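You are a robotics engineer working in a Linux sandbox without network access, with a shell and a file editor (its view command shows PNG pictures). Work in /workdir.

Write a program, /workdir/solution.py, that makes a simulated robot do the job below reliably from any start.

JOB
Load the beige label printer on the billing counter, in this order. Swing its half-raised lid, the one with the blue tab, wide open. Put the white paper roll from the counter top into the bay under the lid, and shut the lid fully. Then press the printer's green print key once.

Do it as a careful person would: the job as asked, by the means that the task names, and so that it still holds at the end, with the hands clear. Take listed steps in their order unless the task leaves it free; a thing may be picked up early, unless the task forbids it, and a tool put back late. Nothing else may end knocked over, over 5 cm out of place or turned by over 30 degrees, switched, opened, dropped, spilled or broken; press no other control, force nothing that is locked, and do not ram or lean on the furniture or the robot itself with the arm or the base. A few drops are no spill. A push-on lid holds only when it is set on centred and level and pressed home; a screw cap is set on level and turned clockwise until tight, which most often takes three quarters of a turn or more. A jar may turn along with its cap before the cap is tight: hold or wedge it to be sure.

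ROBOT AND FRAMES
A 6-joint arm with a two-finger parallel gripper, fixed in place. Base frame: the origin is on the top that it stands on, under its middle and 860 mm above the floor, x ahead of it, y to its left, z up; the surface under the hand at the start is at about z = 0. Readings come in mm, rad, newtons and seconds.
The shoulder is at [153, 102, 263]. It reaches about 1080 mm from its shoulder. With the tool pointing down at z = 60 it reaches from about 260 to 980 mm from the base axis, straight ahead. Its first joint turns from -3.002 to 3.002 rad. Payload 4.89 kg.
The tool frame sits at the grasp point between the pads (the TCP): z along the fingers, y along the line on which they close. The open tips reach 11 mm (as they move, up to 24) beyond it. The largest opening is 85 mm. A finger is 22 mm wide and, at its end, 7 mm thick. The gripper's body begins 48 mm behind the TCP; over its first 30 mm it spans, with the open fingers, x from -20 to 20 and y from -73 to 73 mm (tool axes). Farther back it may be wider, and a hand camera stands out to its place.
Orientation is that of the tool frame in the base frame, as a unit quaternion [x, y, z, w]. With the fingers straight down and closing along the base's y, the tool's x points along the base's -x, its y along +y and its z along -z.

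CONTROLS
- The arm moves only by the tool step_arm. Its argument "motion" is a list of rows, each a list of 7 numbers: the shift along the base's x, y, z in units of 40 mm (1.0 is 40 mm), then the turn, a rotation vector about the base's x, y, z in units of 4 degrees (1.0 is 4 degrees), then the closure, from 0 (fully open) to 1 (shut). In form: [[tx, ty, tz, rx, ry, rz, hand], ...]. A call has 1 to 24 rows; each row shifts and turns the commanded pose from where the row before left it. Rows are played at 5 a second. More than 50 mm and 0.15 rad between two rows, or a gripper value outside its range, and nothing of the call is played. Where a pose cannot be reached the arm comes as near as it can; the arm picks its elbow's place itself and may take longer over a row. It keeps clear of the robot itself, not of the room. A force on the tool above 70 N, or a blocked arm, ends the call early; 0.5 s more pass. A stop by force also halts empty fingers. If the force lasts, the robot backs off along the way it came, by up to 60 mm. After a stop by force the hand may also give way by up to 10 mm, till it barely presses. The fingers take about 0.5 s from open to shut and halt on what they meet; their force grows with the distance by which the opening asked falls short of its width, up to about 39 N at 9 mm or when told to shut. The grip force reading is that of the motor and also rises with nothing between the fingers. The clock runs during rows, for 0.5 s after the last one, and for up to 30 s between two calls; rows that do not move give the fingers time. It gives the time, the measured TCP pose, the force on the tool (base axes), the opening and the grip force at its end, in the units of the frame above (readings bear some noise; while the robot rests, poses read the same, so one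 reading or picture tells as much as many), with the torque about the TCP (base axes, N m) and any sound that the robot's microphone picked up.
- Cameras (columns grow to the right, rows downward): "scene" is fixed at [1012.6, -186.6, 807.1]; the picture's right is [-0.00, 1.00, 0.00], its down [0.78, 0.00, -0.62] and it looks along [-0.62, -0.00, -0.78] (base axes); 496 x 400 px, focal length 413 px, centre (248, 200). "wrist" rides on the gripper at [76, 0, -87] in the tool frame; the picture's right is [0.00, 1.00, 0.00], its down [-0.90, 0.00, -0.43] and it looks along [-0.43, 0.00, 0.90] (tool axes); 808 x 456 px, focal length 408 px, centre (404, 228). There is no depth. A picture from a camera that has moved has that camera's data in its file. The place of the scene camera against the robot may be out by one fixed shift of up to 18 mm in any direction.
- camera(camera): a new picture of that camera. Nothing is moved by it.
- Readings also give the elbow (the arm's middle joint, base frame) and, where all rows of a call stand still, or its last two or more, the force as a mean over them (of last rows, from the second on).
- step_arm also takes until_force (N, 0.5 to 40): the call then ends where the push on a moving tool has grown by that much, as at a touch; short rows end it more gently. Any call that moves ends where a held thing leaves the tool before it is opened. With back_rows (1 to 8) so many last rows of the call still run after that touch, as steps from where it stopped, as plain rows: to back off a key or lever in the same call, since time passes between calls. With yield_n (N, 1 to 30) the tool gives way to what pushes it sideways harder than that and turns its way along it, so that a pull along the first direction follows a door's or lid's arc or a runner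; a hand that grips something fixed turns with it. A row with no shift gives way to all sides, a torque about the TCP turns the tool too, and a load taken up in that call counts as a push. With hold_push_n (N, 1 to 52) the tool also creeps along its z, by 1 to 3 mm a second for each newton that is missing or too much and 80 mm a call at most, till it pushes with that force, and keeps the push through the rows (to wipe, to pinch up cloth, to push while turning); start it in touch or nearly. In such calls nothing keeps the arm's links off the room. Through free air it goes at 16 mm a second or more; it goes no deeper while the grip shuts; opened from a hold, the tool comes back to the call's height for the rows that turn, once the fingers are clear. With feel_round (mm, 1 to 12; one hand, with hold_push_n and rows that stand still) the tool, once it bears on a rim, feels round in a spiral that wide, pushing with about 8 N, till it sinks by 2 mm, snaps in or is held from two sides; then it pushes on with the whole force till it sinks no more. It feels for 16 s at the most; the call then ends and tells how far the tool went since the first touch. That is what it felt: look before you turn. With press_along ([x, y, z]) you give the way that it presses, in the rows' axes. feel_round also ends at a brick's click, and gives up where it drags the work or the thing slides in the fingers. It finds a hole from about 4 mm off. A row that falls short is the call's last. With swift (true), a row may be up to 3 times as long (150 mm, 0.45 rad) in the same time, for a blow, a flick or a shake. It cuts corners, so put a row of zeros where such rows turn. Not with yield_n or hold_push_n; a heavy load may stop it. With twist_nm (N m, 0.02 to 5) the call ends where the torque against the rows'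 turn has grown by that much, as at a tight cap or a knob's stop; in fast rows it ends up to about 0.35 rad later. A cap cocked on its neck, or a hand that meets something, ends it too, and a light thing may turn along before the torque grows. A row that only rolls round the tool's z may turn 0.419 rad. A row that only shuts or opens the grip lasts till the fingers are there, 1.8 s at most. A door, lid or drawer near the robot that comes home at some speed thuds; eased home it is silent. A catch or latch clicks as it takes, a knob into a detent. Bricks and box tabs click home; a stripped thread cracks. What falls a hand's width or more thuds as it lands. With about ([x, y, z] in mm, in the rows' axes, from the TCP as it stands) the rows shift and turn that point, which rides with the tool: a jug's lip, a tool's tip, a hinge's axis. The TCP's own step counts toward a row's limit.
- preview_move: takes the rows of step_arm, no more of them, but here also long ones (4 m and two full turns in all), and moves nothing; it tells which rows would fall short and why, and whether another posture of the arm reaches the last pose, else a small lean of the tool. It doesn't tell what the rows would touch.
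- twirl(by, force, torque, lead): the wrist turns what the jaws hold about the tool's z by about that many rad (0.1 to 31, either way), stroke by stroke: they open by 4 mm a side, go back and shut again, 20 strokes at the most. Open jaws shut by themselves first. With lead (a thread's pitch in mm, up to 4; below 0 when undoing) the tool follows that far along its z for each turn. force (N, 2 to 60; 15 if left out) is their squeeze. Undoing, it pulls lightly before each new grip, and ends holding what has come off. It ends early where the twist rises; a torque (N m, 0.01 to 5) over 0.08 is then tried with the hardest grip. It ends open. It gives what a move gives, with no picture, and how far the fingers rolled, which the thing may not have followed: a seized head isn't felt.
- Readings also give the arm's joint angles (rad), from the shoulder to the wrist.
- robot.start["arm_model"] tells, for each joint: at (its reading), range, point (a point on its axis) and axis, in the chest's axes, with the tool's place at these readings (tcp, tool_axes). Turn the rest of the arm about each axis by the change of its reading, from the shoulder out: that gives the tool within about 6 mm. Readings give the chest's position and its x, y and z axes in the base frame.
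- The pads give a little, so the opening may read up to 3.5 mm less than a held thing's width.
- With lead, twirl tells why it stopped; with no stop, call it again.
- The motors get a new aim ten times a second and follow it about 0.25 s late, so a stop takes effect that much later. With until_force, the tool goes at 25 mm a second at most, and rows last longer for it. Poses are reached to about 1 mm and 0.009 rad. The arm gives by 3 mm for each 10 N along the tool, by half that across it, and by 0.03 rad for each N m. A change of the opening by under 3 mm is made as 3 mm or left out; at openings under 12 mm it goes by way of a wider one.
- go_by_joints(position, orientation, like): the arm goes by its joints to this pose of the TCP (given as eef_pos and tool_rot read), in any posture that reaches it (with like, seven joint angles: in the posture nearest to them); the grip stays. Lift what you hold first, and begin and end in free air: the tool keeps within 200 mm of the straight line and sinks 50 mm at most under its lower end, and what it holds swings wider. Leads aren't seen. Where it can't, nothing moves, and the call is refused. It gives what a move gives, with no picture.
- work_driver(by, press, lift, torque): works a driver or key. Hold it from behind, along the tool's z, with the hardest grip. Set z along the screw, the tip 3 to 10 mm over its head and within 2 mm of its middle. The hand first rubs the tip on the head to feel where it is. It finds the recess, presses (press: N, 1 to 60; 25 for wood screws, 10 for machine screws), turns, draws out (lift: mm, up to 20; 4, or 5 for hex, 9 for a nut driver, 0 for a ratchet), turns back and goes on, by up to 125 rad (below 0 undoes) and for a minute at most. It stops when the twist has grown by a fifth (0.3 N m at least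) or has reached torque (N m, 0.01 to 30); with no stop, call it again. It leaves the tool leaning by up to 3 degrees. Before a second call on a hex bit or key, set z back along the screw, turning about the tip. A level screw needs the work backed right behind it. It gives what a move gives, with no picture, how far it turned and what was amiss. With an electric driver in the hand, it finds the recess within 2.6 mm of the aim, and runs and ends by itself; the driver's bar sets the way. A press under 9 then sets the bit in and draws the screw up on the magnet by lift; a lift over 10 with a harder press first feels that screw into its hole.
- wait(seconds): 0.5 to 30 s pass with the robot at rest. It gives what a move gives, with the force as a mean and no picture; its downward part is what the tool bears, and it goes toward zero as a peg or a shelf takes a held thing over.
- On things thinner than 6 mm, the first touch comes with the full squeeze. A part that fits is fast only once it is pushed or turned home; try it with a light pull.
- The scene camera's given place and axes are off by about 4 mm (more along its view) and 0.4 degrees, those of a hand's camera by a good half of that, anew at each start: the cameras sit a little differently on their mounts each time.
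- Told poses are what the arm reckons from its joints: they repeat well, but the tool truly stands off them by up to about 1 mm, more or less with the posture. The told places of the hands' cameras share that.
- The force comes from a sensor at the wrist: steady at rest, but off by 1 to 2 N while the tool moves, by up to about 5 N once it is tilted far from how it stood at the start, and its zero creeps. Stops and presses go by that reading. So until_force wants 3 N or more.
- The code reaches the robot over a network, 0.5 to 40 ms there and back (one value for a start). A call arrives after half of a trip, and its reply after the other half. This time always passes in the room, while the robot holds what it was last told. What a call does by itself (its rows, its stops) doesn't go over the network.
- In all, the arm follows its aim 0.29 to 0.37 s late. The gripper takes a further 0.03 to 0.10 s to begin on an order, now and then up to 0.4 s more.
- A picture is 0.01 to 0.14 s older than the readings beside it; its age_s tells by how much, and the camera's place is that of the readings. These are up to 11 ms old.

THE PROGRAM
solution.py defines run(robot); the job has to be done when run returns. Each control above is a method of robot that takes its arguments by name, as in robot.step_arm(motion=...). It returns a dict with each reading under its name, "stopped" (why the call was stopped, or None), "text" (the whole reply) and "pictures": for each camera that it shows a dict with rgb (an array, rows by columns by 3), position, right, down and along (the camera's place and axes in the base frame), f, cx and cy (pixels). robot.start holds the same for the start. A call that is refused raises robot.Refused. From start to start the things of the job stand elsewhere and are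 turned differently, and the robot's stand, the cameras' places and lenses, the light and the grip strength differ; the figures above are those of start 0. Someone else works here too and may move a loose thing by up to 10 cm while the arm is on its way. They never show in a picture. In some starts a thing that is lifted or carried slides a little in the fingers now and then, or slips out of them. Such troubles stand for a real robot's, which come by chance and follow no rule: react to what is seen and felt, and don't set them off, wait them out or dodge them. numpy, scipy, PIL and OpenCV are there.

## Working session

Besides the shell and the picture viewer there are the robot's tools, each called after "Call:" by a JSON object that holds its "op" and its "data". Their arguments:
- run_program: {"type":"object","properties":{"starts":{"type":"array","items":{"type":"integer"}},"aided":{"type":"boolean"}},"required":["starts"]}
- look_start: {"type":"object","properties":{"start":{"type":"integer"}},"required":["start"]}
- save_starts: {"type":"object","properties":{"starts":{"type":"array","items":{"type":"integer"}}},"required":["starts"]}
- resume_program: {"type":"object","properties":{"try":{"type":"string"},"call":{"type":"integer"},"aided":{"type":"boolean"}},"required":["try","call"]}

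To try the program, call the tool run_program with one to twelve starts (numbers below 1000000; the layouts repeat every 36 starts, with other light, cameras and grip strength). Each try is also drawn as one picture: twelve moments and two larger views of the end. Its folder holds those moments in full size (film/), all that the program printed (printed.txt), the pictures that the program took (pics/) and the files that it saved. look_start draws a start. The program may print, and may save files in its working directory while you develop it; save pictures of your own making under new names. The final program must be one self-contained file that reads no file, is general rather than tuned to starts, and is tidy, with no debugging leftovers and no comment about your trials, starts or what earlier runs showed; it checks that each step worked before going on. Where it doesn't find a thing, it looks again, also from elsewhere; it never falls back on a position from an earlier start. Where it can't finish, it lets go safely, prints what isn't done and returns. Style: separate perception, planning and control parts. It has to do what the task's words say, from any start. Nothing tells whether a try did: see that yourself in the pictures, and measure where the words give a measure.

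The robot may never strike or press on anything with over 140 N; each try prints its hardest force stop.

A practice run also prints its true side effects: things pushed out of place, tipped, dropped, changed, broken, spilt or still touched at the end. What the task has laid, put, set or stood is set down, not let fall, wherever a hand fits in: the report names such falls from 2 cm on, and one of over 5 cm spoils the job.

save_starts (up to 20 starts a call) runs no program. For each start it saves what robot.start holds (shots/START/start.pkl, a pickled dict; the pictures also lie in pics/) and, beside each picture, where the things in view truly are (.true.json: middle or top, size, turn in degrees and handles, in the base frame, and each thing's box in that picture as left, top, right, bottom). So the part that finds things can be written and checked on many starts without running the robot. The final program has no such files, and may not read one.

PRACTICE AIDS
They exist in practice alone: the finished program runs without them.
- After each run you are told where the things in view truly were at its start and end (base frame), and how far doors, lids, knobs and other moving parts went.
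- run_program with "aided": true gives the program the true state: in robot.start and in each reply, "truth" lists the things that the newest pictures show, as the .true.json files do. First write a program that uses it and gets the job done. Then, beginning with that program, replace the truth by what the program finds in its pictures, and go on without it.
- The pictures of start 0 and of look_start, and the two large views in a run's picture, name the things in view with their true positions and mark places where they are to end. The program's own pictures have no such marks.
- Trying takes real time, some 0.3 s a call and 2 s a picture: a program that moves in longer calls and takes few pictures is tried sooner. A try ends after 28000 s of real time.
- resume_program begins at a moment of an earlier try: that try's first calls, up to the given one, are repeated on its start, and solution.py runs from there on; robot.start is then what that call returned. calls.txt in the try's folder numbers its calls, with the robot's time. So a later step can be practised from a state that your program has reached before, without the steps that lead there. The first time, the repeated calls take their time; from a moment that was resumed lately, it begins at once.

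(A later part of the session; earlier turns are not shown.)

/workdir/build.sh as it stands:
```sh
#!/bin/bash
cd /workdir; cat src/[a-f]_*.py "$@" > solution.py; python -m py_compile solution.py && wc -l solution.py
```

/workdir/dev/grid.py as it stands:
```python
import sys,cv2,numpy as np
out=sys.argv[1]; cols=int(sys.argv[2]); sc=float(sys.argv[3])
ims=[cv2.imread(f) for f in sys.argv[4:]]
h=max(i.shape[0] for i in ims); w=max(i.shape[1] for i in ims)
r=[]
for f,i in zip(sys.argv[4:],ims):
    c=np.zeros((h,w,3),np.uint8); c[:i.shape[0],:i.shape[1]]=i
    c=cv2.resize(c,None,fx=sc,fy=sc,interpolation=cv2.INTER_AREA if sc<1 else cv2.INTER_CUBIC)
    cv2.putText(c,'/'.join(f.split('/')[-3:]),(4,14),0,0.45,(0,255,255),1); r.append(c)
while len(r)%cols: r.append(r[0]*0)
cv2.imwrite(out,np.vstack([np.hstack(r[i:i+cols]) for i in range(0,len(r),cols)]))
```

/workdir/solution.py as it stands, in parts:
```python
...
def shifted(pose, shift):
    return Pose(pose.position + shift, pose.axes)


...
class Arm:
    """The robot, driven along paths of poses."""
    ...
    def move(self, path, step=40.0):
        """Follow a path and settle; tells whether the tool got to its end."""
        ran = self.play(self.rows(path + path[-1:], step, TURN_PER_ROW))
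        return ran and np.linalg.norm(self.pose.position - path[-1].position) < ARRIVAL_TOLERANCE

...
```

Call:
{"op": "run_program", "data": {"starts": [26,27,28,29,30,31,32,33,34,35]}}

```text
start 26: the program ran to its end; ended at 110 s after 61 calls; force stops 0; side effects: none; picture: runs/035_start26/film.png
truly, at the start (base frame, mm): label printer lid middle [469.0, -305.0, 126.0], turned to 30.0 degrees (shut 0.0, open 100.0); thermal paper roll middle [496.0, -5.0, 29.0], turned -140.0 degrees; label printer roll bay top [469.0, -300.0, 8.0], turned -180.0 degrees; label printer print key middle [499.0, -201.0, 85.0], slid to -0.0 (shut 0.0, open 3.0); voucher card middle [699.0, 30.0, 1.0], turned -172.0 degrees; card reader pay key middle [689.0, -135.0, 38.0], slid to -0.0 (shut 0.0, open 3.0)
truly, at the end (base frame, mm): label printer lid middle [469.0, -296.0, 92.0], turned to -0.0 degrees (shut 0.0, open 100.0); label printer print key middle [499.0, -201.0, 85.0], slid to -0.0 (shut 0.0, open 3.0); label printer middle [469.0, -212.0, 43.0], turned -180.0 degrees; card reader pay key middle [689.0, -135.0, 38.0], slid to -0.0 (shut 0.0, open 3.0); label printer plug middle [439.0, -487.0, 150.0], turned -180.0 degrees; card reader middle [709.0, -215.0, 48.0], turned -180.0 degrees; banknote middle [229.0, -30.0, 0.0], its own corners [[299.0, 2.0, 0.0], [159.0, 2.0, 0.0], [159.0, -62.0, 0.0], [299.0, -62.0, 0.0]], 100% lying open; label printer cord middle [441.0, -444.0, 35.0]
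truly, parts that move: label printer lid turns from 0 (shut) to 100 (open) degrees: 30 at the start, -0 to 100 on the way, -0 at the end; label printer print key slides from 0 (shut) to 3 (open) mm: -0 at the start, -0 to 2.7 on the way, -0 at the end; card reader pay key slides from 0 (shut) to 3 (open) mm: -0 at the start, -0 to -0 on the way, -0 at the end
Done: the roll is in the printer, the lid is shut and a label has been printed.

start 27: the program ran to its end; ended at 114 s after 62 calls; force stops 0; side effects: none; picture: runs/035_start27/film.png
truly, at the start (base frame, mm): label printer lid middle [470.0, -356.0, 126.0], turned to 30.0 degrees (shut 0.0, open 100.0); thermal paper roll middle [781.0, 41.0, 29.0], turned 6.0 degrees; label printer roll bay top [470.0, -350.0, 8.0], turned 180.0 degrees; label printer print key middle [500.0, -252.0, 85.0], slid to -0.0 (shut 0.0, open 3.0); note checker plug middle [130.0, -538.0, 150.0], turned 180.0 degrees; label printer plug middle [440.0, -538.0, 150.0], turned 180.0 degrees; note checker middle [130.0, -360.0, 65.0], turned 180.0 degrees; note checker cord middle [132.0, -502.0, 37.0]; label printer cord middle [442.0, -494.0, 35.0]
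truly, at the end (base frame, mm): label printer lid middle [470.0, -347.0, 92.0], turned to -0.0 degrees (shut 0.0, open 100.0); label printer print key middle [500.0, -252.0, 85.0], slid to -0.0 (shut 0.0, open 3.0); label printer middle [470.0, -263.0, 43.0], turned 180.0 degrees; card reader pay key middle [690.0, -185.0, 38.0], slid to -0.0 (shut 0.0, open 3.0); label printer plug middle [440.0, -538.0, 150.0], turned 180.0 degrees; card reader middle [710.0, -265.0, 48.0], turned 180.0 degrees; banknote middle [230.0, -80.0, 0.0], its own corners [[300.0, -48.0, 0.0], [160.0, -48.0, 0.0], [160.0, -112.0, 0.0], [300.0, -112.0, 0.0]], 100% lying open; label printer cord middle [442.0, -494.0, 35.0]; voucher card middle [700.0, -20.0, 1.0], turned -172.0 degrees
truly, parts that move: label printer lid turns from 0 (shut) to 100 (open) degrees: 30 at the start, -0 to 100 on the way, -0 at the end; label printer print key slides from 0 (shut) to 3 (open) mm: -0 at the start, -0 to 3 on the way, -0 at the end; card reader pay key slides from 0 (shut) to 3 (open) mm: -0 at the start, -0 to -0 on the way, -0 at the end; pens drawer slides from 0 (shut) to 336 (open) mm: 0 at the start, 0 to 0 on the way, 0 at the end; bags drawer slides from 0 (shut) to 336 (open) mm: 0 at the start, 0 to 0 on the way, 0 at the end
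Done: the roll is in the printer, the lid is shut and a label has been printed.

start 28: the program ran to its end; ended at 113 s after 62 calls; force stops 0; side effects: none; picture: runs/035_start28/film.png
truly, at the start (base frame, mm): label printer lid middle [469.0, -355.0, 126.0], turned to 30.0 degrees (shut 0.0, open 100.0); thermal paper roll middle [422.0, 55.0, 29.0], turned 167.0 degrees; label printer roll bay top [469.0, -350.0, 8.0], turned -180.0 degrees; label printer print key middle [499.0, -251.0, 85.0], slid to -0.0 (shut 0.0, open 3.0)
truly, at the end (base frame, mm): label printer lid middle [469.0, -346.0, 92.0], turned to -0.0 degrees (shut 0.0, open 100.0); label printer print key middle [499.0, -251.0, 85.0], slid to -0.0 (shut 0.0, open 3.0); label printer middle [469.0, -262.0, 43.0], turned -180.0 degrees; card reader pay key middle [689.0, -185.0, 38.0], slid to -0.0 (shut 0.0, open 3.0); label printer plug middle [439.0, -537.0, 150.0], turned -180.0 degrees; card reader middle [709.0, -265.0, 48.0], turned -180.0 degrees; banknote middle [229.0, -80.0, 0.0], its own corners [[299.0, -48.0, 0.0], [159.0, -48.0, 0.0], [159.0, -112.0, 0.0], [299.0, -112.0, 0.0]], 100% lying open; label printer cord middle [441.0, -494.0, 35.0]; voucher card middle [699.0, -20.0, 1.0], turned -172.0 degrees
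truly, parts that move: label printer lid turns from 0 (shut) to 100 (open) degrees: 30 at the start, -0 to 100 on the way, -0 at the end; label printer print key slides from 0 (shut) to 3 (open) mm: -0 at the start, -0 to 2.4 on the way, -0 at the end; card reader pay key slides from 0 (shut) to 3 (open) mm: -0 at the start, -0 to -0 on the way, -0 at the end; pens drawer slides from 0 (shut) to 336 (open) mm: 0 at the start, 0 to 0 on the way, 0 at the end; lost drawer slides from 0 (shut) to 336 (open) mm: 0 at the start, 0 to 0 on the way, 0 at the end
Done: the roll is in the printer, the lid is shut and a label has been printed.

start 29: the program ran to its end; ended at 123 s after 72 calls; force stops 0; side effects: none; picture: runs/035_start29/film.png
truly, at the start (base frame, mm): label printer lid middle [469.0, -355.0, 126.0], turned to 30.0 degrees (shut 0.0, open 100.0); thermal paper roll middle [465.0, 9.0, 29.0], turned 167.0 degrees; label printer roll bay top [469.0, -350.0, 8.0], turned -180.0 degrees; label printer print key middle [499.0, -251.0, 85.0], slid to -0.0 (shut 0.0, open 3.0); label printer plug middle [439.0, -537.0, 150.0], turned -180.0 degrees; label printer middle [469.0, -262.0, 43.0], turned -180.0 degrees; card reader plug middle [709.0, -537.0, 150.0], turned -180.0 degrees; label printer cord middle [441.0, -494.0, 35.0]
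truly, at the end (base frame, mm): label printer lid middle [469.0, -346.0, 92.0], turned to -0.0 degrees (shut 0.0, open 100.0); label printer print key middle [499.0, -251.0, 85.0], slid to -0.0 (shut 0.0, open 3.0); label printer middle [469.0, -262.0, 43.0], turned -180.0 degrees; card reader pay key middle [689.0, -185.0, 38.0], slid to -0.0 (shut 0.0, open 3.0); label printer plug middle [439.0, -537.0, 150.0], turned -180.0 degrees; card reader middle [709.0, -265.0, 48.0], turned -180.0 degrees; label printer cord middle [441.0, -494.0, 35.0]; banknote middle [229.0, -80.0, 0.0], its own corners [[299.0, -48.0, 0.0], [159.0, -48.0, 0.0], [159.0, -112.0, 0.0], [299.0, -112.0, 0.0]], 100% lying open; voucher card middle [699.0, -20.0, 1.0], turned -172.0 degrees; card reader plug middle [709.0, -537.0, 150.0], turned -180.0 degrees
truly, parts that move: label printer lid turns from 0 (shut) to 100 (open) degrees: 30 at the start, -0 to 100 on the way, -0 at the end; label printer print key slides from 0 (shut) to 3 (open) mm: -0 at the start, -0 to 3 on the way, -0 at the end; card reader pay key slides from 0 (shut) to 3 (open) mm: -0 at the start, -0 to -0 on the way, -0 at the end; pens drawer slides from 0 (shut) to 336 (open) mm: 0 at the start, 0 to 0 on the way, 0 at the end
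Done: the roll is in the printer, the lid is shut and a label has been printed.

start 30: the program ran to its end; ended at 113 s after 61 calls; force stops 0; side effects: none; picture: runs/035_start30/film.png
truly, at the start (base frame, mm): label printer lid middle [470.0, -356.0, 126.0], turned to 30.0 degrees (shut 0.0, open 100.0); thermal paper roll middle [435.0, 51.0, 29.0], turned 157.0 degrees; label printer roll bay top [470.0, -350.0, 8.0], turned 180.0 degrees; label printer print key middle [500.0, -252.0, 85.0], slid to -0.0 (shut 0.0, open 3.0); label printer middle [470.0, -263.0, 43.0], turned 180.0 degrees; card reader pay key middle [690.0, -185.0, 38.0], slid to -0.0 (shut 0.0, open 3.0); card reader middle [710.0, -265.0, 48.0], turned 180.0 degrees; voucher card middle [700.0, -20.0, 1.0], turned -172.0 degrees; banknote middle [230.0, -80.0, 0.0], its own corners [[300.0, -48.0, 0.0], [160.0, -48.0, 0.0], [160.0, -112.0, 0.0], [300.0, -112.0, 0.0]], 100% lying open; label printer plug middle [440.0, -538.0, 150.0], turned 180.0 degrees
truly, at the end (base frame, mm): label printer lid middle [470.0, -346.0, 92.0], turned to -0.0 degrees (shut 0.0, open 100.0); label printer print key middle [500.0, -252.0, 85.0], slid to -0.0 (shut 0.0, open 3.0); label printer middle [470.0, -263.0, 43.0], turned 180.0 degrees; card reader pay key middle [690.0, -185.0, 38.0], slid to -0.0 (shut 0.0, open 3.0); label printer plug middle [440.0, -538.0, 150.0], turned 180.0 degrees; card reader middle [710.0, -265.0, 48.0], turned 180.0 degrees; banknote middle [230.0, -80.0, 0.0], its own corners [[300.0, -48.0, 0.0], [160.0, -48.0, 0.0], [160.0, -112.0, 0.0], [300.0, -112.0, 0.0]], 100% lying open; label printer cord middle [442.0, -494.0, 35.0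]
truly, parts that move: label printer lid turns from 0 (shut) to 100 (open) degrees: 30 at the start, -0 to 100 on the way, -0 at the end; label printer print key slides from 0 (shut) to 3 (open) mm: -0 at the start, -0 to 2.2 on the way, -0 at the end; card reader pay key slides from 0 (shut) to 3 (open) mm: -0 at the start, -0 to -0 on the way, -0 at the end; pens drawer slides from 0 (shut) to 336 (open) mm: 0 at the start, 0 to 0 on the way, 0 at the end; lost drawer slides from 0 (shut) to 336 (open) mm: 0 at the start, 0 to 0 on the way, 0 at the end
Done: the roll is in the printer, the lid is shut and a label has been printed.

start 31: the program ran to its end; ended at 114 s after 62 calls; force stops 0; side effects: none; picture: runs/035_start31/film.png
truly, at the start (base frame, mm): label printer lid middle [420.0, -356.0, 126.0], turned to 30.0 degrees (shut 0.0, open 100.0); thermal paper roll middle [614.0, -105.0, 29.0], turned -4.0 degrees; label printer roll bay top [420.0, -350.0, 8.0], turned 180.0 degrees; label printer print key middle [450.0, -252.0, 85.0], slid to -0.0 (shut 0.0, open 3.0); note checker plug middle [80.0, -538.0, 150.0], turned -180.0 degrees; note checker middle [80.0, -360.0, 65.0], turned -180.0 degrees; note checker cord middle [82.0, -502.0, 37.0]; label printer plug middle [390.0, -538.0, 150.0], turned -180.0 degrees; label printer cord middle [392.0, -494.0, 35.0]
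truly, at the end (base frame, mm): label printer lid middle [420.0, -346.0, 92.0], turned to -0.0 degrees (shut 0.0, open 100.0); label printer print key middle [450.0, -252.0, 85.0], slid to -0.0 (shut 0.0, open 3.0); label printer middle [420.0, -263.0, 43.0], turned 180.0 degrees; card reader pay key middle [640.0, -185.0, 38.0], slid to -0.0 (shut 0.0, open 3.0); label printer plug middle [390.0, -538.0, 150.0], turned -180.0 degrees; card reader middle [660.0, -265.0, 48.0], turned 180.0 degrees; banknote middle [180.0, -80.0, 0.0], its own corners [[250.0, -48.0, 0.0], [110.0, -48.0, 0.0], [110.0, -112.0, 0.0], [250.0, -112.0, 0.0]], 100% lying open; label printer cord middle [392.0, -494.0, 35.0]; voucher card middle [650.0, -20.0, 1.0], turned -172.0 degrees
truly, parts that move: label printer lid turns from 0 (shut) to 100 (open) degrees: 30 at the start, -0 to 100 on the way, -0 at the end; label printer print key slides from 0 (shut) to 3 (open) mm: -0 at the start, -0 to 2 on the way, -0 at the end; card reader pay key slides from 0 (shut) to 3 (open) mm: -0 at the start, -0 to -0 on the way, -0 at the end; pens drawer slides from 0 (shut) to 336 (open) mm: 0 at the start, 0 to 0 on the way, 0 at the end
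Done: the roll is in the printer, the lid is shut and a label has been printed.

start 32: the program ran to its end; ended at 113 s after 62 calls; force stops 0; side effects: none; picture: runs/035_start32/film.png
truly, at the start (base frame, mm): label printer lid middle [470.0, -356.0, 126.0], turned to 30.0 degrees (shut 0.0, open 100.0); thermal paper roll middle [613.0, 84.0, 29.0], turned -165.0 degrees; label printer roll bay top [470.0, -350.0, 8.0], turned 180.0 degrees; label printer print key middle [500.0, -252.0, 85.0], slid to -0.0 (shut 0.0, open 3.0); label printer middle [470.0, -263.0, 43.0], turned 180.0 degrees; card reader pay key middle [690.0, -185.0, 38.0], slid to -0.0 (shut 0.0, open 3.0); banknote middle [230.0, -80.0, 0.0], its own corners [[300.0, -48.0, 0.0], [160.0, -48.0, 0.0], [160.0, -112.0, 0.0], [300.0, -112.0, 0.0]], 100% lying open; voucher card middle [700.0, -20.0, 1.0], turned -172.0 degrees
truly, at the end (base frame, mm): label printer lid middle [470.0, -346.0, 92.0], turned to -0.0 degrees (shut 0.0, open 100.0); label printer print key middle [500.0, -252.0, 85.0], slid to -0.0 (shut 0.0, open 3.0); label printer middle [470.0, -263.0, 43.0], turned 180.0 degrees; card reader pay key middle [690.0, -185.0, 38.0], slid to -0.0 (shut 0.0, open 3.0); label printer plug middle [440.0, -538.0, 150.0], turned 180.0 degrees; card reader middle [710.0, -265.0, 48.0], turned 180.0 degrees; label printer cord middle [442.0, -494.0, 35.0]; banknote middle [230.0, -80.0, 0.0], its own corners [[300.0, -48.0, 0.0], [160.0, -48.0, 0.0], [160.0, -112.0, 0.0], [300.0, -112.0, 0.0]], 100% lying open; voucher card middle [700.0, -20.0, 1.0], turned -172.0 degrees
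truly, parts that move: label printer lid turns from 0 (shut) to 100 (open) degrees: 30 at the start, -0 to 100 on the way, -0 at the end; label printer print key slides from 0 (shut) to 3 (open) mm: -0 at the start, -0 to 2.4 on the way, -0 at the end; card reader pay key slides from 0 (shut) to 3 (open) mm: -0 at the start, -0 to -0 on the way, -0 at the end; pens drawer slides from 0 (shut) to 336 (open) mm: 0 at the start, 0 to 0 on the way, 0 at the end
Done: the roll is in the printer, the lid is shut and a label has been printed.

start 33: the program ran to its end; ended at 114 s after 62 calls; force stops 0; side effects: none; picture: runs/035_start33/film.png
truly, at the start (base frame, mm): label printer lid middle [420.0, -306.0, 126.0], turned to 30.0 degrees (shut 0.0, open 100.0); thermal paper roll middle [601.0, 118.0, 29.0], turned -164.0 degrees; label printer roll bay top [420.0, -300.0, 8.0], turned 180.0 degrees; label printer print key middle [450.0, -202.0, 85.0], slid to -0.0 (shut 0.0, open 3.0); note checker plug middle [80.0, -488.0, 150.0], turned -180.0 degrees; note checker middle [80.0, -310.0, 65.0], turned -180.0 degrees; label printer plug middle [390.0, -488.0, 150.0], turned -180.0 degrees; note checker cord middle [82.0, -452.0, 37.0]
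truly, at the end (base frame, mm): label printer lid middle [420.0, -296.0, 92.0], turned to -0.0 degrees (shut 0.0, open 100.0); label printer print key middle [450.0, -202.0, 85.0], slid to -0.0 (shut 0.0, open 3.0); label printer middle [420.0, -213.0, 43.0], turned 180.0 degrees; card reader pay key middle [640.0, -135.0, 38.0], slid to -0.0 (shut 0.0, open 3.0); label printer plug middle [390.0, -488.0, 150.0], turned -180.0 degrees; card reader middle [660.0, -215.0, 48.0], turned 180.0 degrees; banknote middle [180.0, -30.0, 0.0], its own corners [[250.0, 2.0, 0.0], [110.0, 2.0, 0.0], [110.0, -62.0, 0.0], [250.0, -62.0, 0.0]], 100% lying open; label printer cord middle [392.0, -444.0, 35.0]; voucher card middle [650.0, 30.0, 1.0], turned -172.0 degrees
truly, parts that move: label printer lid turns from 0 (shut) to 100 (open) degrees: 30 at the start, -0 to 100 on the way, -0 at the end; label printer print key slides from 0 (shut) to 3 (open) mm: -0 at the start, -0 to 3 on the way, -0 at the end; card reader pay key slides from 0 (shut) to 3 (open) mm: -0 at the start, -0 to -0 on the way, -0 at the end; pens drawer slides from 0 (shut) to 336 (open) mm: 0 at the start, 0 to 0 on the way, 0 at the end
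Done: the roll is in the printer, the lid is shut and a label has been printed.

start 34: the program ran to its end; ended at 109 s after 62 calls; force stops 0; side effects: none; picture: runs/035_start34/film.png
truly, at the start (base frame, mm): label printer lid middle [420.0, -306.0, 126.0], turned to 30.0 degrees (shut 0.0, open 100.0); thermal paper roll middle [542.0, -139.0, 29.0], turned 34.0 degrees; label printer roll bay top [420.0, -300.0, 8.0], turned 180.0 degrees; label printer print key middle [450.0, -202.0, 85.0], slid to -0.0 (shut 0.0, open 3.0); note checker plug middle [80.0, -488.0, 150.0], turned -180.0 degrees; note checker middle [80.0, -310.0, 65.0], turned -180.0 degrees; label printer plug middle [390.0, -488.0, 150.0], turned -180.0 degrees; note checker cord middle [82.0, -452.0, 37.0]
truly, at the end (base frame, mm): label printer lid middle [420.0, -296.0, 92.0], turned to -0.0 degrees (shut 0.0, open 100.0); label printer print key middle [450.0, -202.0, 85.0], slid to -0.0 (shut 0.0, open 3.0); label printer middle [420.0, -213.0, 43.0], turned 180.0 degrees; card reader pay key middle [640.0, -135.0, 38.0], slid to -0.0 (shut 0.0, open 3.0); label printer plug middle [390.0, -488.0, 150.0], turned -180.0 degrees; card reader middle [660.0, -215.0, 48.0], turned 180.0 degrees; banknote middle [180.0, -30.0, 0.0], its own corners [[250.0, 2.0, 0.0], [110.0, 2.0, 0.0], [110.0, -62.0, 0.0], [250.0, -62.0, 0.0]], 100% lying open; label printer cord middle [392.0, -444.0, 35.0]
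truly, parts that move: label printer lid turns from 0 (shut) to 100 (open) degrees: 30 at the start, -0 to 100 on the way, -0 at the end; label printer print key slides from 0 (shut) to 3 (open) mm: -0 at the start, -0 to 2.8 on the way, -0 at the end; card reader pay key slides from 0 (shut) to 3 (open) mm: -0 at the start, -0 to -0 on the way, -0 at the end
Done: the roll is in the printer, the lid is shut and a label has been printed.

start 35: the program ran to its end; ended at 122 s after 72 calls; force stops 0; side effects: none; picture: runs/035_start35/film.png
truly, at the start (base frame, mm): label printer lid middle [420.0, -306.0, 126.0], turned to 30.0 degrees (shut 0.0, open 100.0); thermal paper roll middle [397.0, 132.0, 29.0], turned -139.0 degrees; label printer roll bay top [420.0, -300.0, 8.0], turned 180.0 degrees; label printer print key middle [450.0, -202.0, 85.0], slid to -0.0 (shut 0.0, open 3.0); card reader plug middle [660.0, -488.0, 150.0], turned 180.0 degrees; label printer plug middle [390.0, -488.0, 150.0], turned 180.0 degrees; card reader pay key middle [640.0, -135.0, 38.0], slid to -0.0 (shut 0.0, open 3.0); label printer middle [420.0, -213.0, 43.0], turned 180.0 degrees; card reader middle [660.0, -215.0, 48.0], turned 180.0 degrees
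truly, at the end (base frame, mm): label printer lid middle [420.0, -297.0, 92.0], turned to -0.0 degrees (shut 0.0, open 100.0); label printer print key middle [450.0, -202.0, 85.0], slid to -0.0 (shut 0.0, open 3.0); label printer middle [420.0, -213.0, 43.0], turned 180.0 degrees; card reader pay key middle [640.0, -135.0, 38.0], slid to -0.0 (shut 0.0, open 3.0); label printer plug middle [390.0, -488.0, 150.0], turned 180.0 degrees; card reader middle [660.0, -215.0, 48.0], turned 180.0 degrees; banknote middle [180.0, -30.0, 0.0], its own corners [[250.0, 2.0, 0.0], [110.0, 2.0, 0.0], [110.0, -62.0, 0.0], [250.0, -62.0, 0.0]], 100% lying open; label printer cord middle [392.0, -444.0, 35.0]
truly, parts that move: label printer lid turns from 0 (shut) to 100 (open) degrees: 30 at the start, -0 to 100 on the way, -0 at the end; label printer print key slides from 0 (shut) to 3 (open) mm: -0 at the start, -0 to 2.1 on the way, -0 at the end; card reader pay key slides from 0 (shut) to 3 (open) mm: -0 at the start, -0 to -0 on the way, -0 at the end; pens drawer slides from 0 (shut) to 336 (open) mm: 0 at the start, 0 to 0 on the way, 0 at the end; lost drawer slides from 0 (shut) to 336 (open) mm: 0 at the start, 0 to 0 on the way, 0 at the end
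Done: the roll is in the printer, the lid is shut and a label has been printed.
```

```bash
cd /workdir; A=""; B=""; for s in $(seq 26 35); do f=($(ls runs/035_start$s/pics/*wrist.png | sort)); n=${#f[@]}; A="$A ${f[$((n-3))]}"; B="$B ${f[$((n-1))]}"; done; python dev/grid.py /tmp/a.png 4 0.45 $A; python dev/grid.py /tmp/b.png 4 0.45 $B; for s in 29 35; do ls runs/035_start$s/pics/*.png | xargs -n1 basename | tr '\n' ' '; echo; done; for s in $(seq 26 35); do echo -n "$s: "; tail -12 runs/035_start$s/calls.txt | awk '{printf "%s ", substr($4,1,4)}'; echo; done; cmp solution.py runs/035_start26/solution.py && echo same
```

```text
000_scene.png 000_wrist.png 001_scene.png 004_wrist.png 010_wrist.png 014_wrist.png 028_wrist.png 029_scene.png 033_wrist.png 038_wrist.png 041_wrist.png 045_wrist.png 050_wrist.png 063_wrist.png 075_wrist.png 089_wrist.png 
000_scene.png 000_wrist.png 001_scene.png 004_wrist.png 010_wrist.png 014_wrist.png 028_wrist.png 029_scene.png 032_wrist.png 037_wrist.png 041_wrist.png 044_wrist.png 049_wrist.png 062_wrist.png 074_wrist.png 088_wrist.png 
26: came prev step step step step step step prev step step came 
27: came prev step step step step step step prev step step came 
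28: came prev step step step step step step prev step step came 
29: came prev step step step step step step prev step step came 
30: came prev step step step step step step prev step step came 
31: came prev step step step step step step prev step step came 
32: came prev step step step step step step prev step step came 
33: came prev step step step step step step prev step step came 
34: came prev step step step step step step prev step step came 
35: came prev step step step step step step prev step step came 
same
```

View /tmp/a.png

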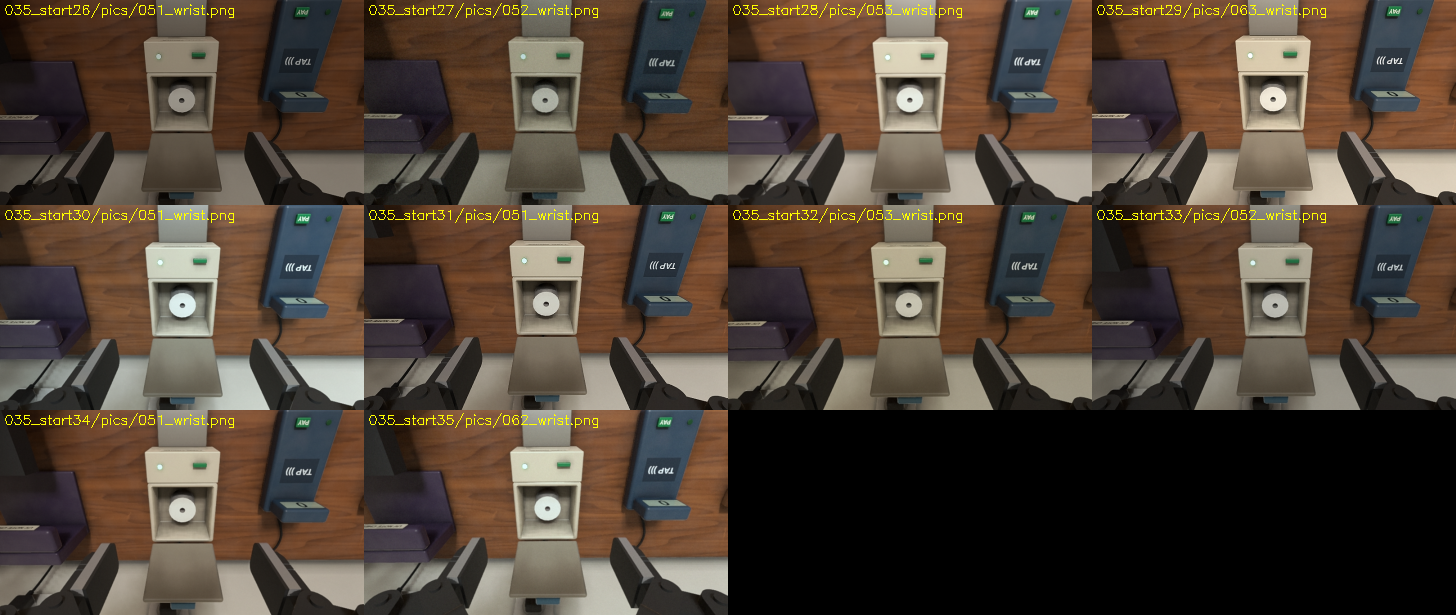

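View /tmp/b.png

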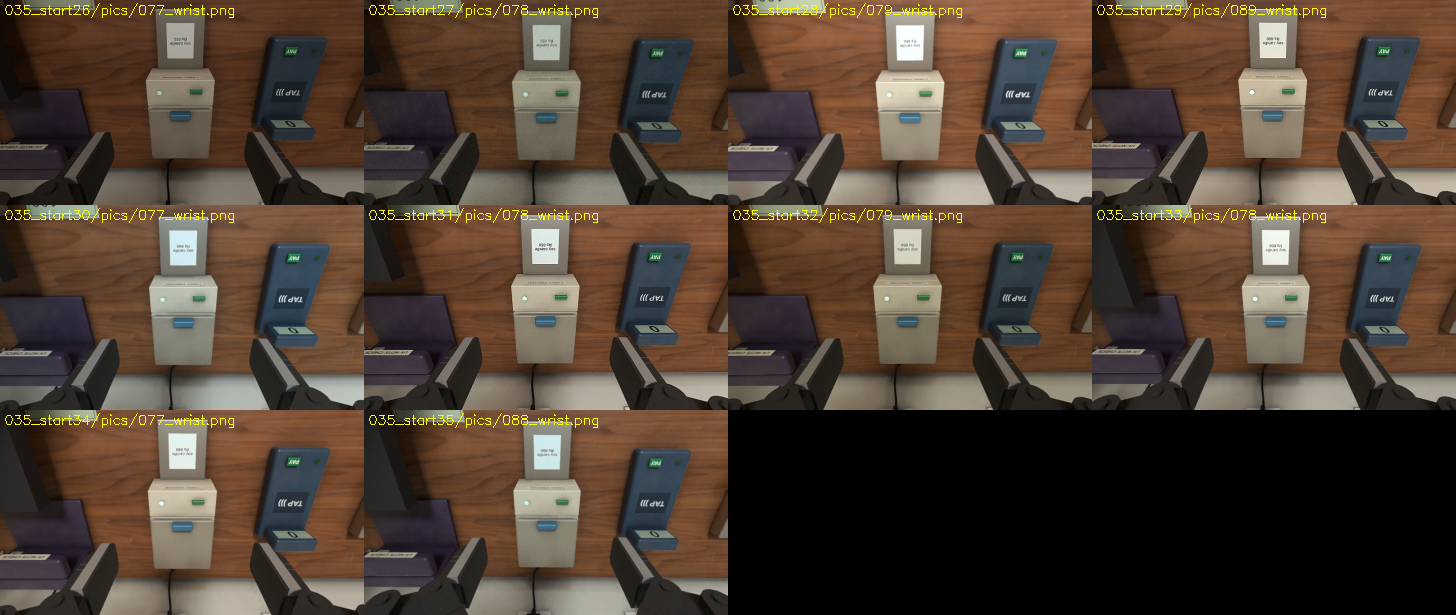

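```bash
cd /workdir; python dev/grid.py /tmp/c.png 3 0.5 runs/035_start29/pics/{033,038,041}_wrist.png runs/035_start35/pics/{032,037,041}_wrist.png; for s in 27 29 33; do echo $s; tail -7 runs/035_start$s/calls.txt | tr '\n' ';'; echo; done; cp solution.py final_solution_backup.py; cat > dev/heard.py <<'E'

def run(robot):
    a=Arm(robot); print('push call heard:',repr(robot.start.get('heard')))
    a.move([shifted(a.pose,np.array([0,9.5,0]))],step=2.0); print('release clicks:',a.clicks)
E
./build.sh dev/heard.py
```

```text
27
56 105.1 s step_arm;57 107.6 s step_arm;58 109.4 s step_arm;59 109.4 s preview_move;60 112.7 s step_arm;61 114.2 s step_arm;62 114.2 s camera;
29
66 113.7 s step_arm;67 116.2 s step_arm;68 118.0 s step_arm;69 118.0 s preview_move;70 121.2 s step_arm;71 122.7 s step_arm;72 122.7 s camera;
33
56 104.6 s step_arm;57 107.1 s step_arm;58 109.0 s step_arm;59 109.0 s preview_move;60 112.3 s step_arm;61 113.6 s step_arm;62 113.6 s camera;
1092 solution.py
```

View /tmp/c.png

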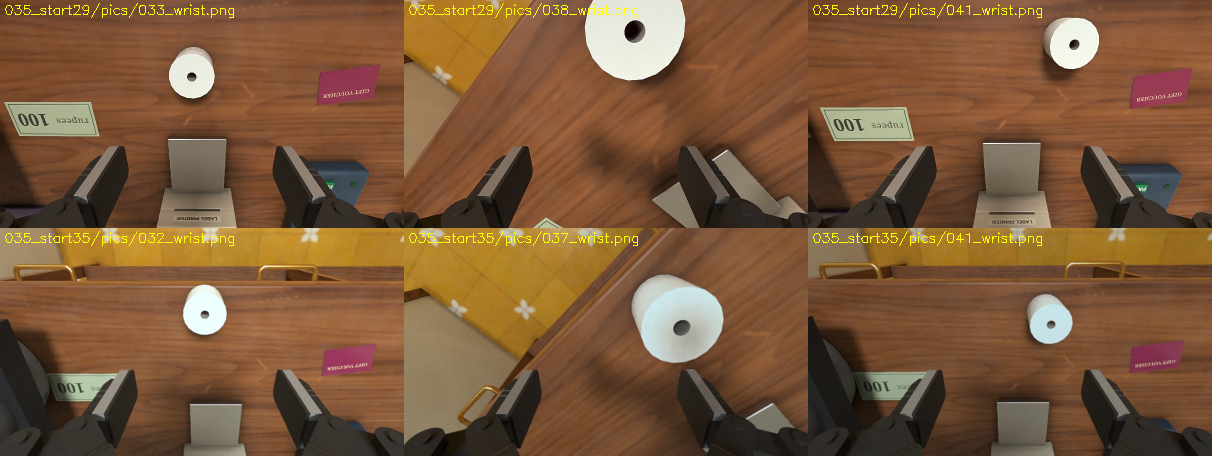

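Call:
{"op": "resume_program", "data": {"try": "035_start27", "call": 57}}

```text
start 27: the program ran to its end; ended at 109 s after 1 calls; force stops 0; side effects: none; picture: runs/036_start27/film.png
truly, at the start (base frame, mm): label printer lid middle [470.0, -356.0, 126.0], turned to 30.0 degrees (shut 0.0, open 100.0); thermal paper roll middle [781.0, 41.0, 29.0], turned 6.0 degrees; label printer roll bay top [470.0, -350.0, 8.0], turned 180.0 degrees; label printer print key middle [500.0, -252.0, 85.0], slid to -0.0 (shut 0.0, open 3.0); note checker plug middle [130.0, -538.0, 150.0], turned 180.0 degrees; label printer plug middle [440.0, -538.0, 150.0], turned 180.0 degrees; note checker middle [130.0, -360.0, 65.0], turned 180.0 degrees; note checker cord middle [132.0, -502.0, 37.0]; label printer cord middle [442.0, -494.0, 35.0]
truly, at the end (base frame, mm): label printer lid middle [470.0, -347.0, 92.0], turned to -0.0 degrees (shut 0.0, open 100.0); thermal paper roll middle [469.0, -350.0, 37.0], turned 5.0 degrees; label printer print key middle [500.0, -252.0, 85.0], slid to -0.0 (shut 0.0, open 3.0); label printer middle [470.0, -263.0, 43.0], turned 180.0 degrees; card reader pay key middle [690.0, -185.0, 38.0], slid to -0.0 (shut 0.0, open 3.0); card reader middle [710.0, -265.0, 48.0], turned 180.0 degrees; label printer cord middle [442.0, -494.0, 35.0]; pens drawer middle [611.0, -80.0, -119.0], slid to 0.0 (shut 0.0, open 336.0); label printer plug middle [440.0, -538.0, 150.0], turned 180.0 degrees; voucher card middle [700.0, -20.0, 1.0], turned -172.0 degrees; banknote middle [230.0, -80.0, 0.0], its own corners [[300.0, -48.0, 0.0], [160.0, -48.0, 0.0], [160.0, -112.0, 0.0], [300.0, -112.0, 0.0]], 100%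 lying open; card reader cord middle [714.0, -478.0, 30.0]; card reader plug middle [710.0, -538.0, 150.0], turned 180.0 degrees; note checker middle [130.0, -360.0, 65.0], turned 180.0 degrees
truly, parts that move: label printer lid turns from 0 (shut) to 100 (open) degrees: 30 at the start, -0 to 100 on the way, -0 at the end; label printer print key slides from 0 (shut) to 3 (open) mm: -0 at the start, -0 to 3 on the way, -0 at the end; card reader pay key slides from 0 (shut) to 3 (open) mm: -0 at the start, -0 to -0 on the way, -0 at the end; pens drawer slides from 0 (shut) to 336 (open) mm: 0 at the start, 0 to 0 on the way, 0 at the end
push call heard: 'click'
release clicks: 0
```

Call:
{"op": "resume_program", "data": {"try": "035_start29", "call": 67}}

```text
start 29: the program ran to its end; ended at 118 s after 1 calls; force stops 0; side effects: none; picture: runs/037_start29/film.png
truly, at the start (base frame, mm): label printer lid middle [469.0, -355.0, 126.0], turned to 30.0 degrees (shut 0.0, open 100.0); thermal paper roll middle [465.0, 9.0, 29.0], turned 167.0 degrees; label printer roll bay top [469.0, -350.0, 8.0], turned -180.0 degrees; label printer print key middle [499.0, -251.0, 85.0], slid to -0.0 (shut 0.0, open 3.0); label printer plug middle [439.0, -537.0, 150.0], turned -180.0 degrees; label printer middle [469.0, -262.0, 43.0], turned -180.0 degrees; card reader plug middle [709.0, -537.0, 150.0], turned -180.0 degrees; label printer cord middle [441.0, -494.0, 35.0]
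truly, at the end (base frame, mm): label printer lid middle [469.0, -346.0, 92.0], turned to -0.0 degrees (shut 0.0, open 100.0); thermal paper roll middle [469.0, -350.0, 37.0], turned 166.0 degrees; label printer print key middle [499.0, -251.0, 85.0], slid to -0.0 (shut 0.0, open 3.0); label printer middle [469.0, -262.0, 43.0], turned -180.0 degrees; card reader pay key middle [689.0, -185.0, 38.0], slid to -0.0 (shut 0.0, open 3.0); card reader middle [709.0, -265.0, 48.0], turned -180.0 degrees; label printer cord middle [441.0, -494.0, 35.0]; label printer plug middle [439.0, -537.0, 150.0], turned -180.0 degrees; voucher card middle [699.0, -20.0, 1.0], turned -172.0 degrees; banknote middle [229.0, -80.0, 0.0], its own corners [[299.0, -48.0, 0.0], [159.0, -48.0, 0.0], [159.0, -112.0, 0.0], [299.0, -112.0, 0.0]], 100% lying open; card reader cord middle [713.0, -477.0, 30.0]; card reader plug middle [709.0, -537.0, 150.0], turned -180.0 degrees; note checker middle [129.0, -360.0, 65.0], turned -180.0 degrees
truly, parts that move: label printer lid turns from 0 (shut) to 100 (open) degrees: 30 at the start, -0 to 100 on the way, -0 at the end; label printer print key slides from 0 (shut) to 3 (open) mm: -0 at the start, -0 to 3 on the way, -0 at the end; card reader pay key slides from 0 (shut) to 3 (open) mm: -0 at the start, -0 to -0 on the way, -0 at the end
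push call heard: 'click'
release clicks: 0
```

Call:
{"op": "resume_program", "data": {"try": "035_start33", "call": 57}}

```text
start 33: the program ran to its end; ended at 109 s after 1 calls; force stops 0; side effects: none; picture: runs/038_start33/film.png
truly, at the start (base frame, mm): label printer lid middle [420.0, -306.0, 126.0], turned to 30.0 degrees (shut 0.0, open 100.0); thermal paper roll middle [601.0, 118.0, 29.0], turned -164.0 degrees; label printer roll bay top [420.0, -300.0, 8.0], turned 180.0 degrees; label printer print key middle [450.0, -202.0, 85.0], slid to -0.0 (shut 0.0, open 3.0); note checker plug middle [80.0, -488.0, 150.0], turned -180.0 degrees; note checker middle [80.0, -310.0, 65.0], turned -180.0 degrees; label printer plug middle [390.0, -488.0, 150.0], turned -180.0 degrees; note checker cord middle [82.0, -452.0, 37.0]
truly, at the end (base frame, mm): label printer lid middle [420.0, -296.0, 92.0], turned to -0.0 degrees (shut 0.0, open 100.0); label printer print key middle [450.0, -202.0, 85.0], slid to -0.0 (shut 0.0, open 3.0); label printer middle [420.0, -213.0, 43.0], turned 180.0 degrees; card reader pay key middle [640.0, -135.0, 38.0], slid to -0.0 (shut 0.0, open 3.0); card reader middle [660.0, -215.0, 48.0], turned 180.0 degrees; label printer cord middle [392.0, -444.0, 35.0]; pens drawer middle [561.0, -30.0, -119.0], slid to 0.0 (shut 0.0, open 336.0); label printer plug middle [390.0, -488.0, 150.0], turned -180.0 degrees; voucher card middle [650.0, 30.0, 1.0], turned -172.0 degrees; banknote middle [180.0, -30.0, 0.0], its own corners [[250.0, 2.0, 0.0], [110.0, 2.0, 0.0], [110.0, -62.0, 0.0], [250.0, -62.0, 0.0]], 100% lying open; card reader cord middle [664.0, -428.0, 30.0]; card reader plug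 middle [660.0, -488.0, 150.0], turned -180.0 degrees; note checker middle [80.0, -310.0, 65.0], turned -180.0 degrees
truly, parts that move: label printer lid turns from 0 (shut) to 100 (open) degrees: 30 at the start, -0 to 100 on the way, -0 at the end; label printer print key slides from 0 (shut) to 3 (open) mm: -0 at the start, -0 to 3 on the way, -0 at the end; card reader pay key slides from 0 (shut) to 3 (open) mm: -0 at the start, -0 to -0 on the way, -0 at the end; pens drawer slides from 0 (shut) to 336 (open) mm: 0 at the start, 0 to 0 on the way, 0 at the end
push call heard: 'click'
release clicks: 0
```

```bash
cd /workdir; ./build.sh; cmp solution.py runs/035_start26/solution.py && cmp solution.py final_solution_backup.py && echo "identical to the tested file"; rm final_solution_backup.py; grep -c "^def run" solution.py; tail -4 solution.py
```

```text
1088 solution.py
identical to the tested file
1
            job.let_go()
            job.arm.move([raised_to(job.arm.pose, TRAVEL_HEIGHT)])
            return
    print("Done: the roll is in the printer, the lid is shut and a label has been printed.")
```

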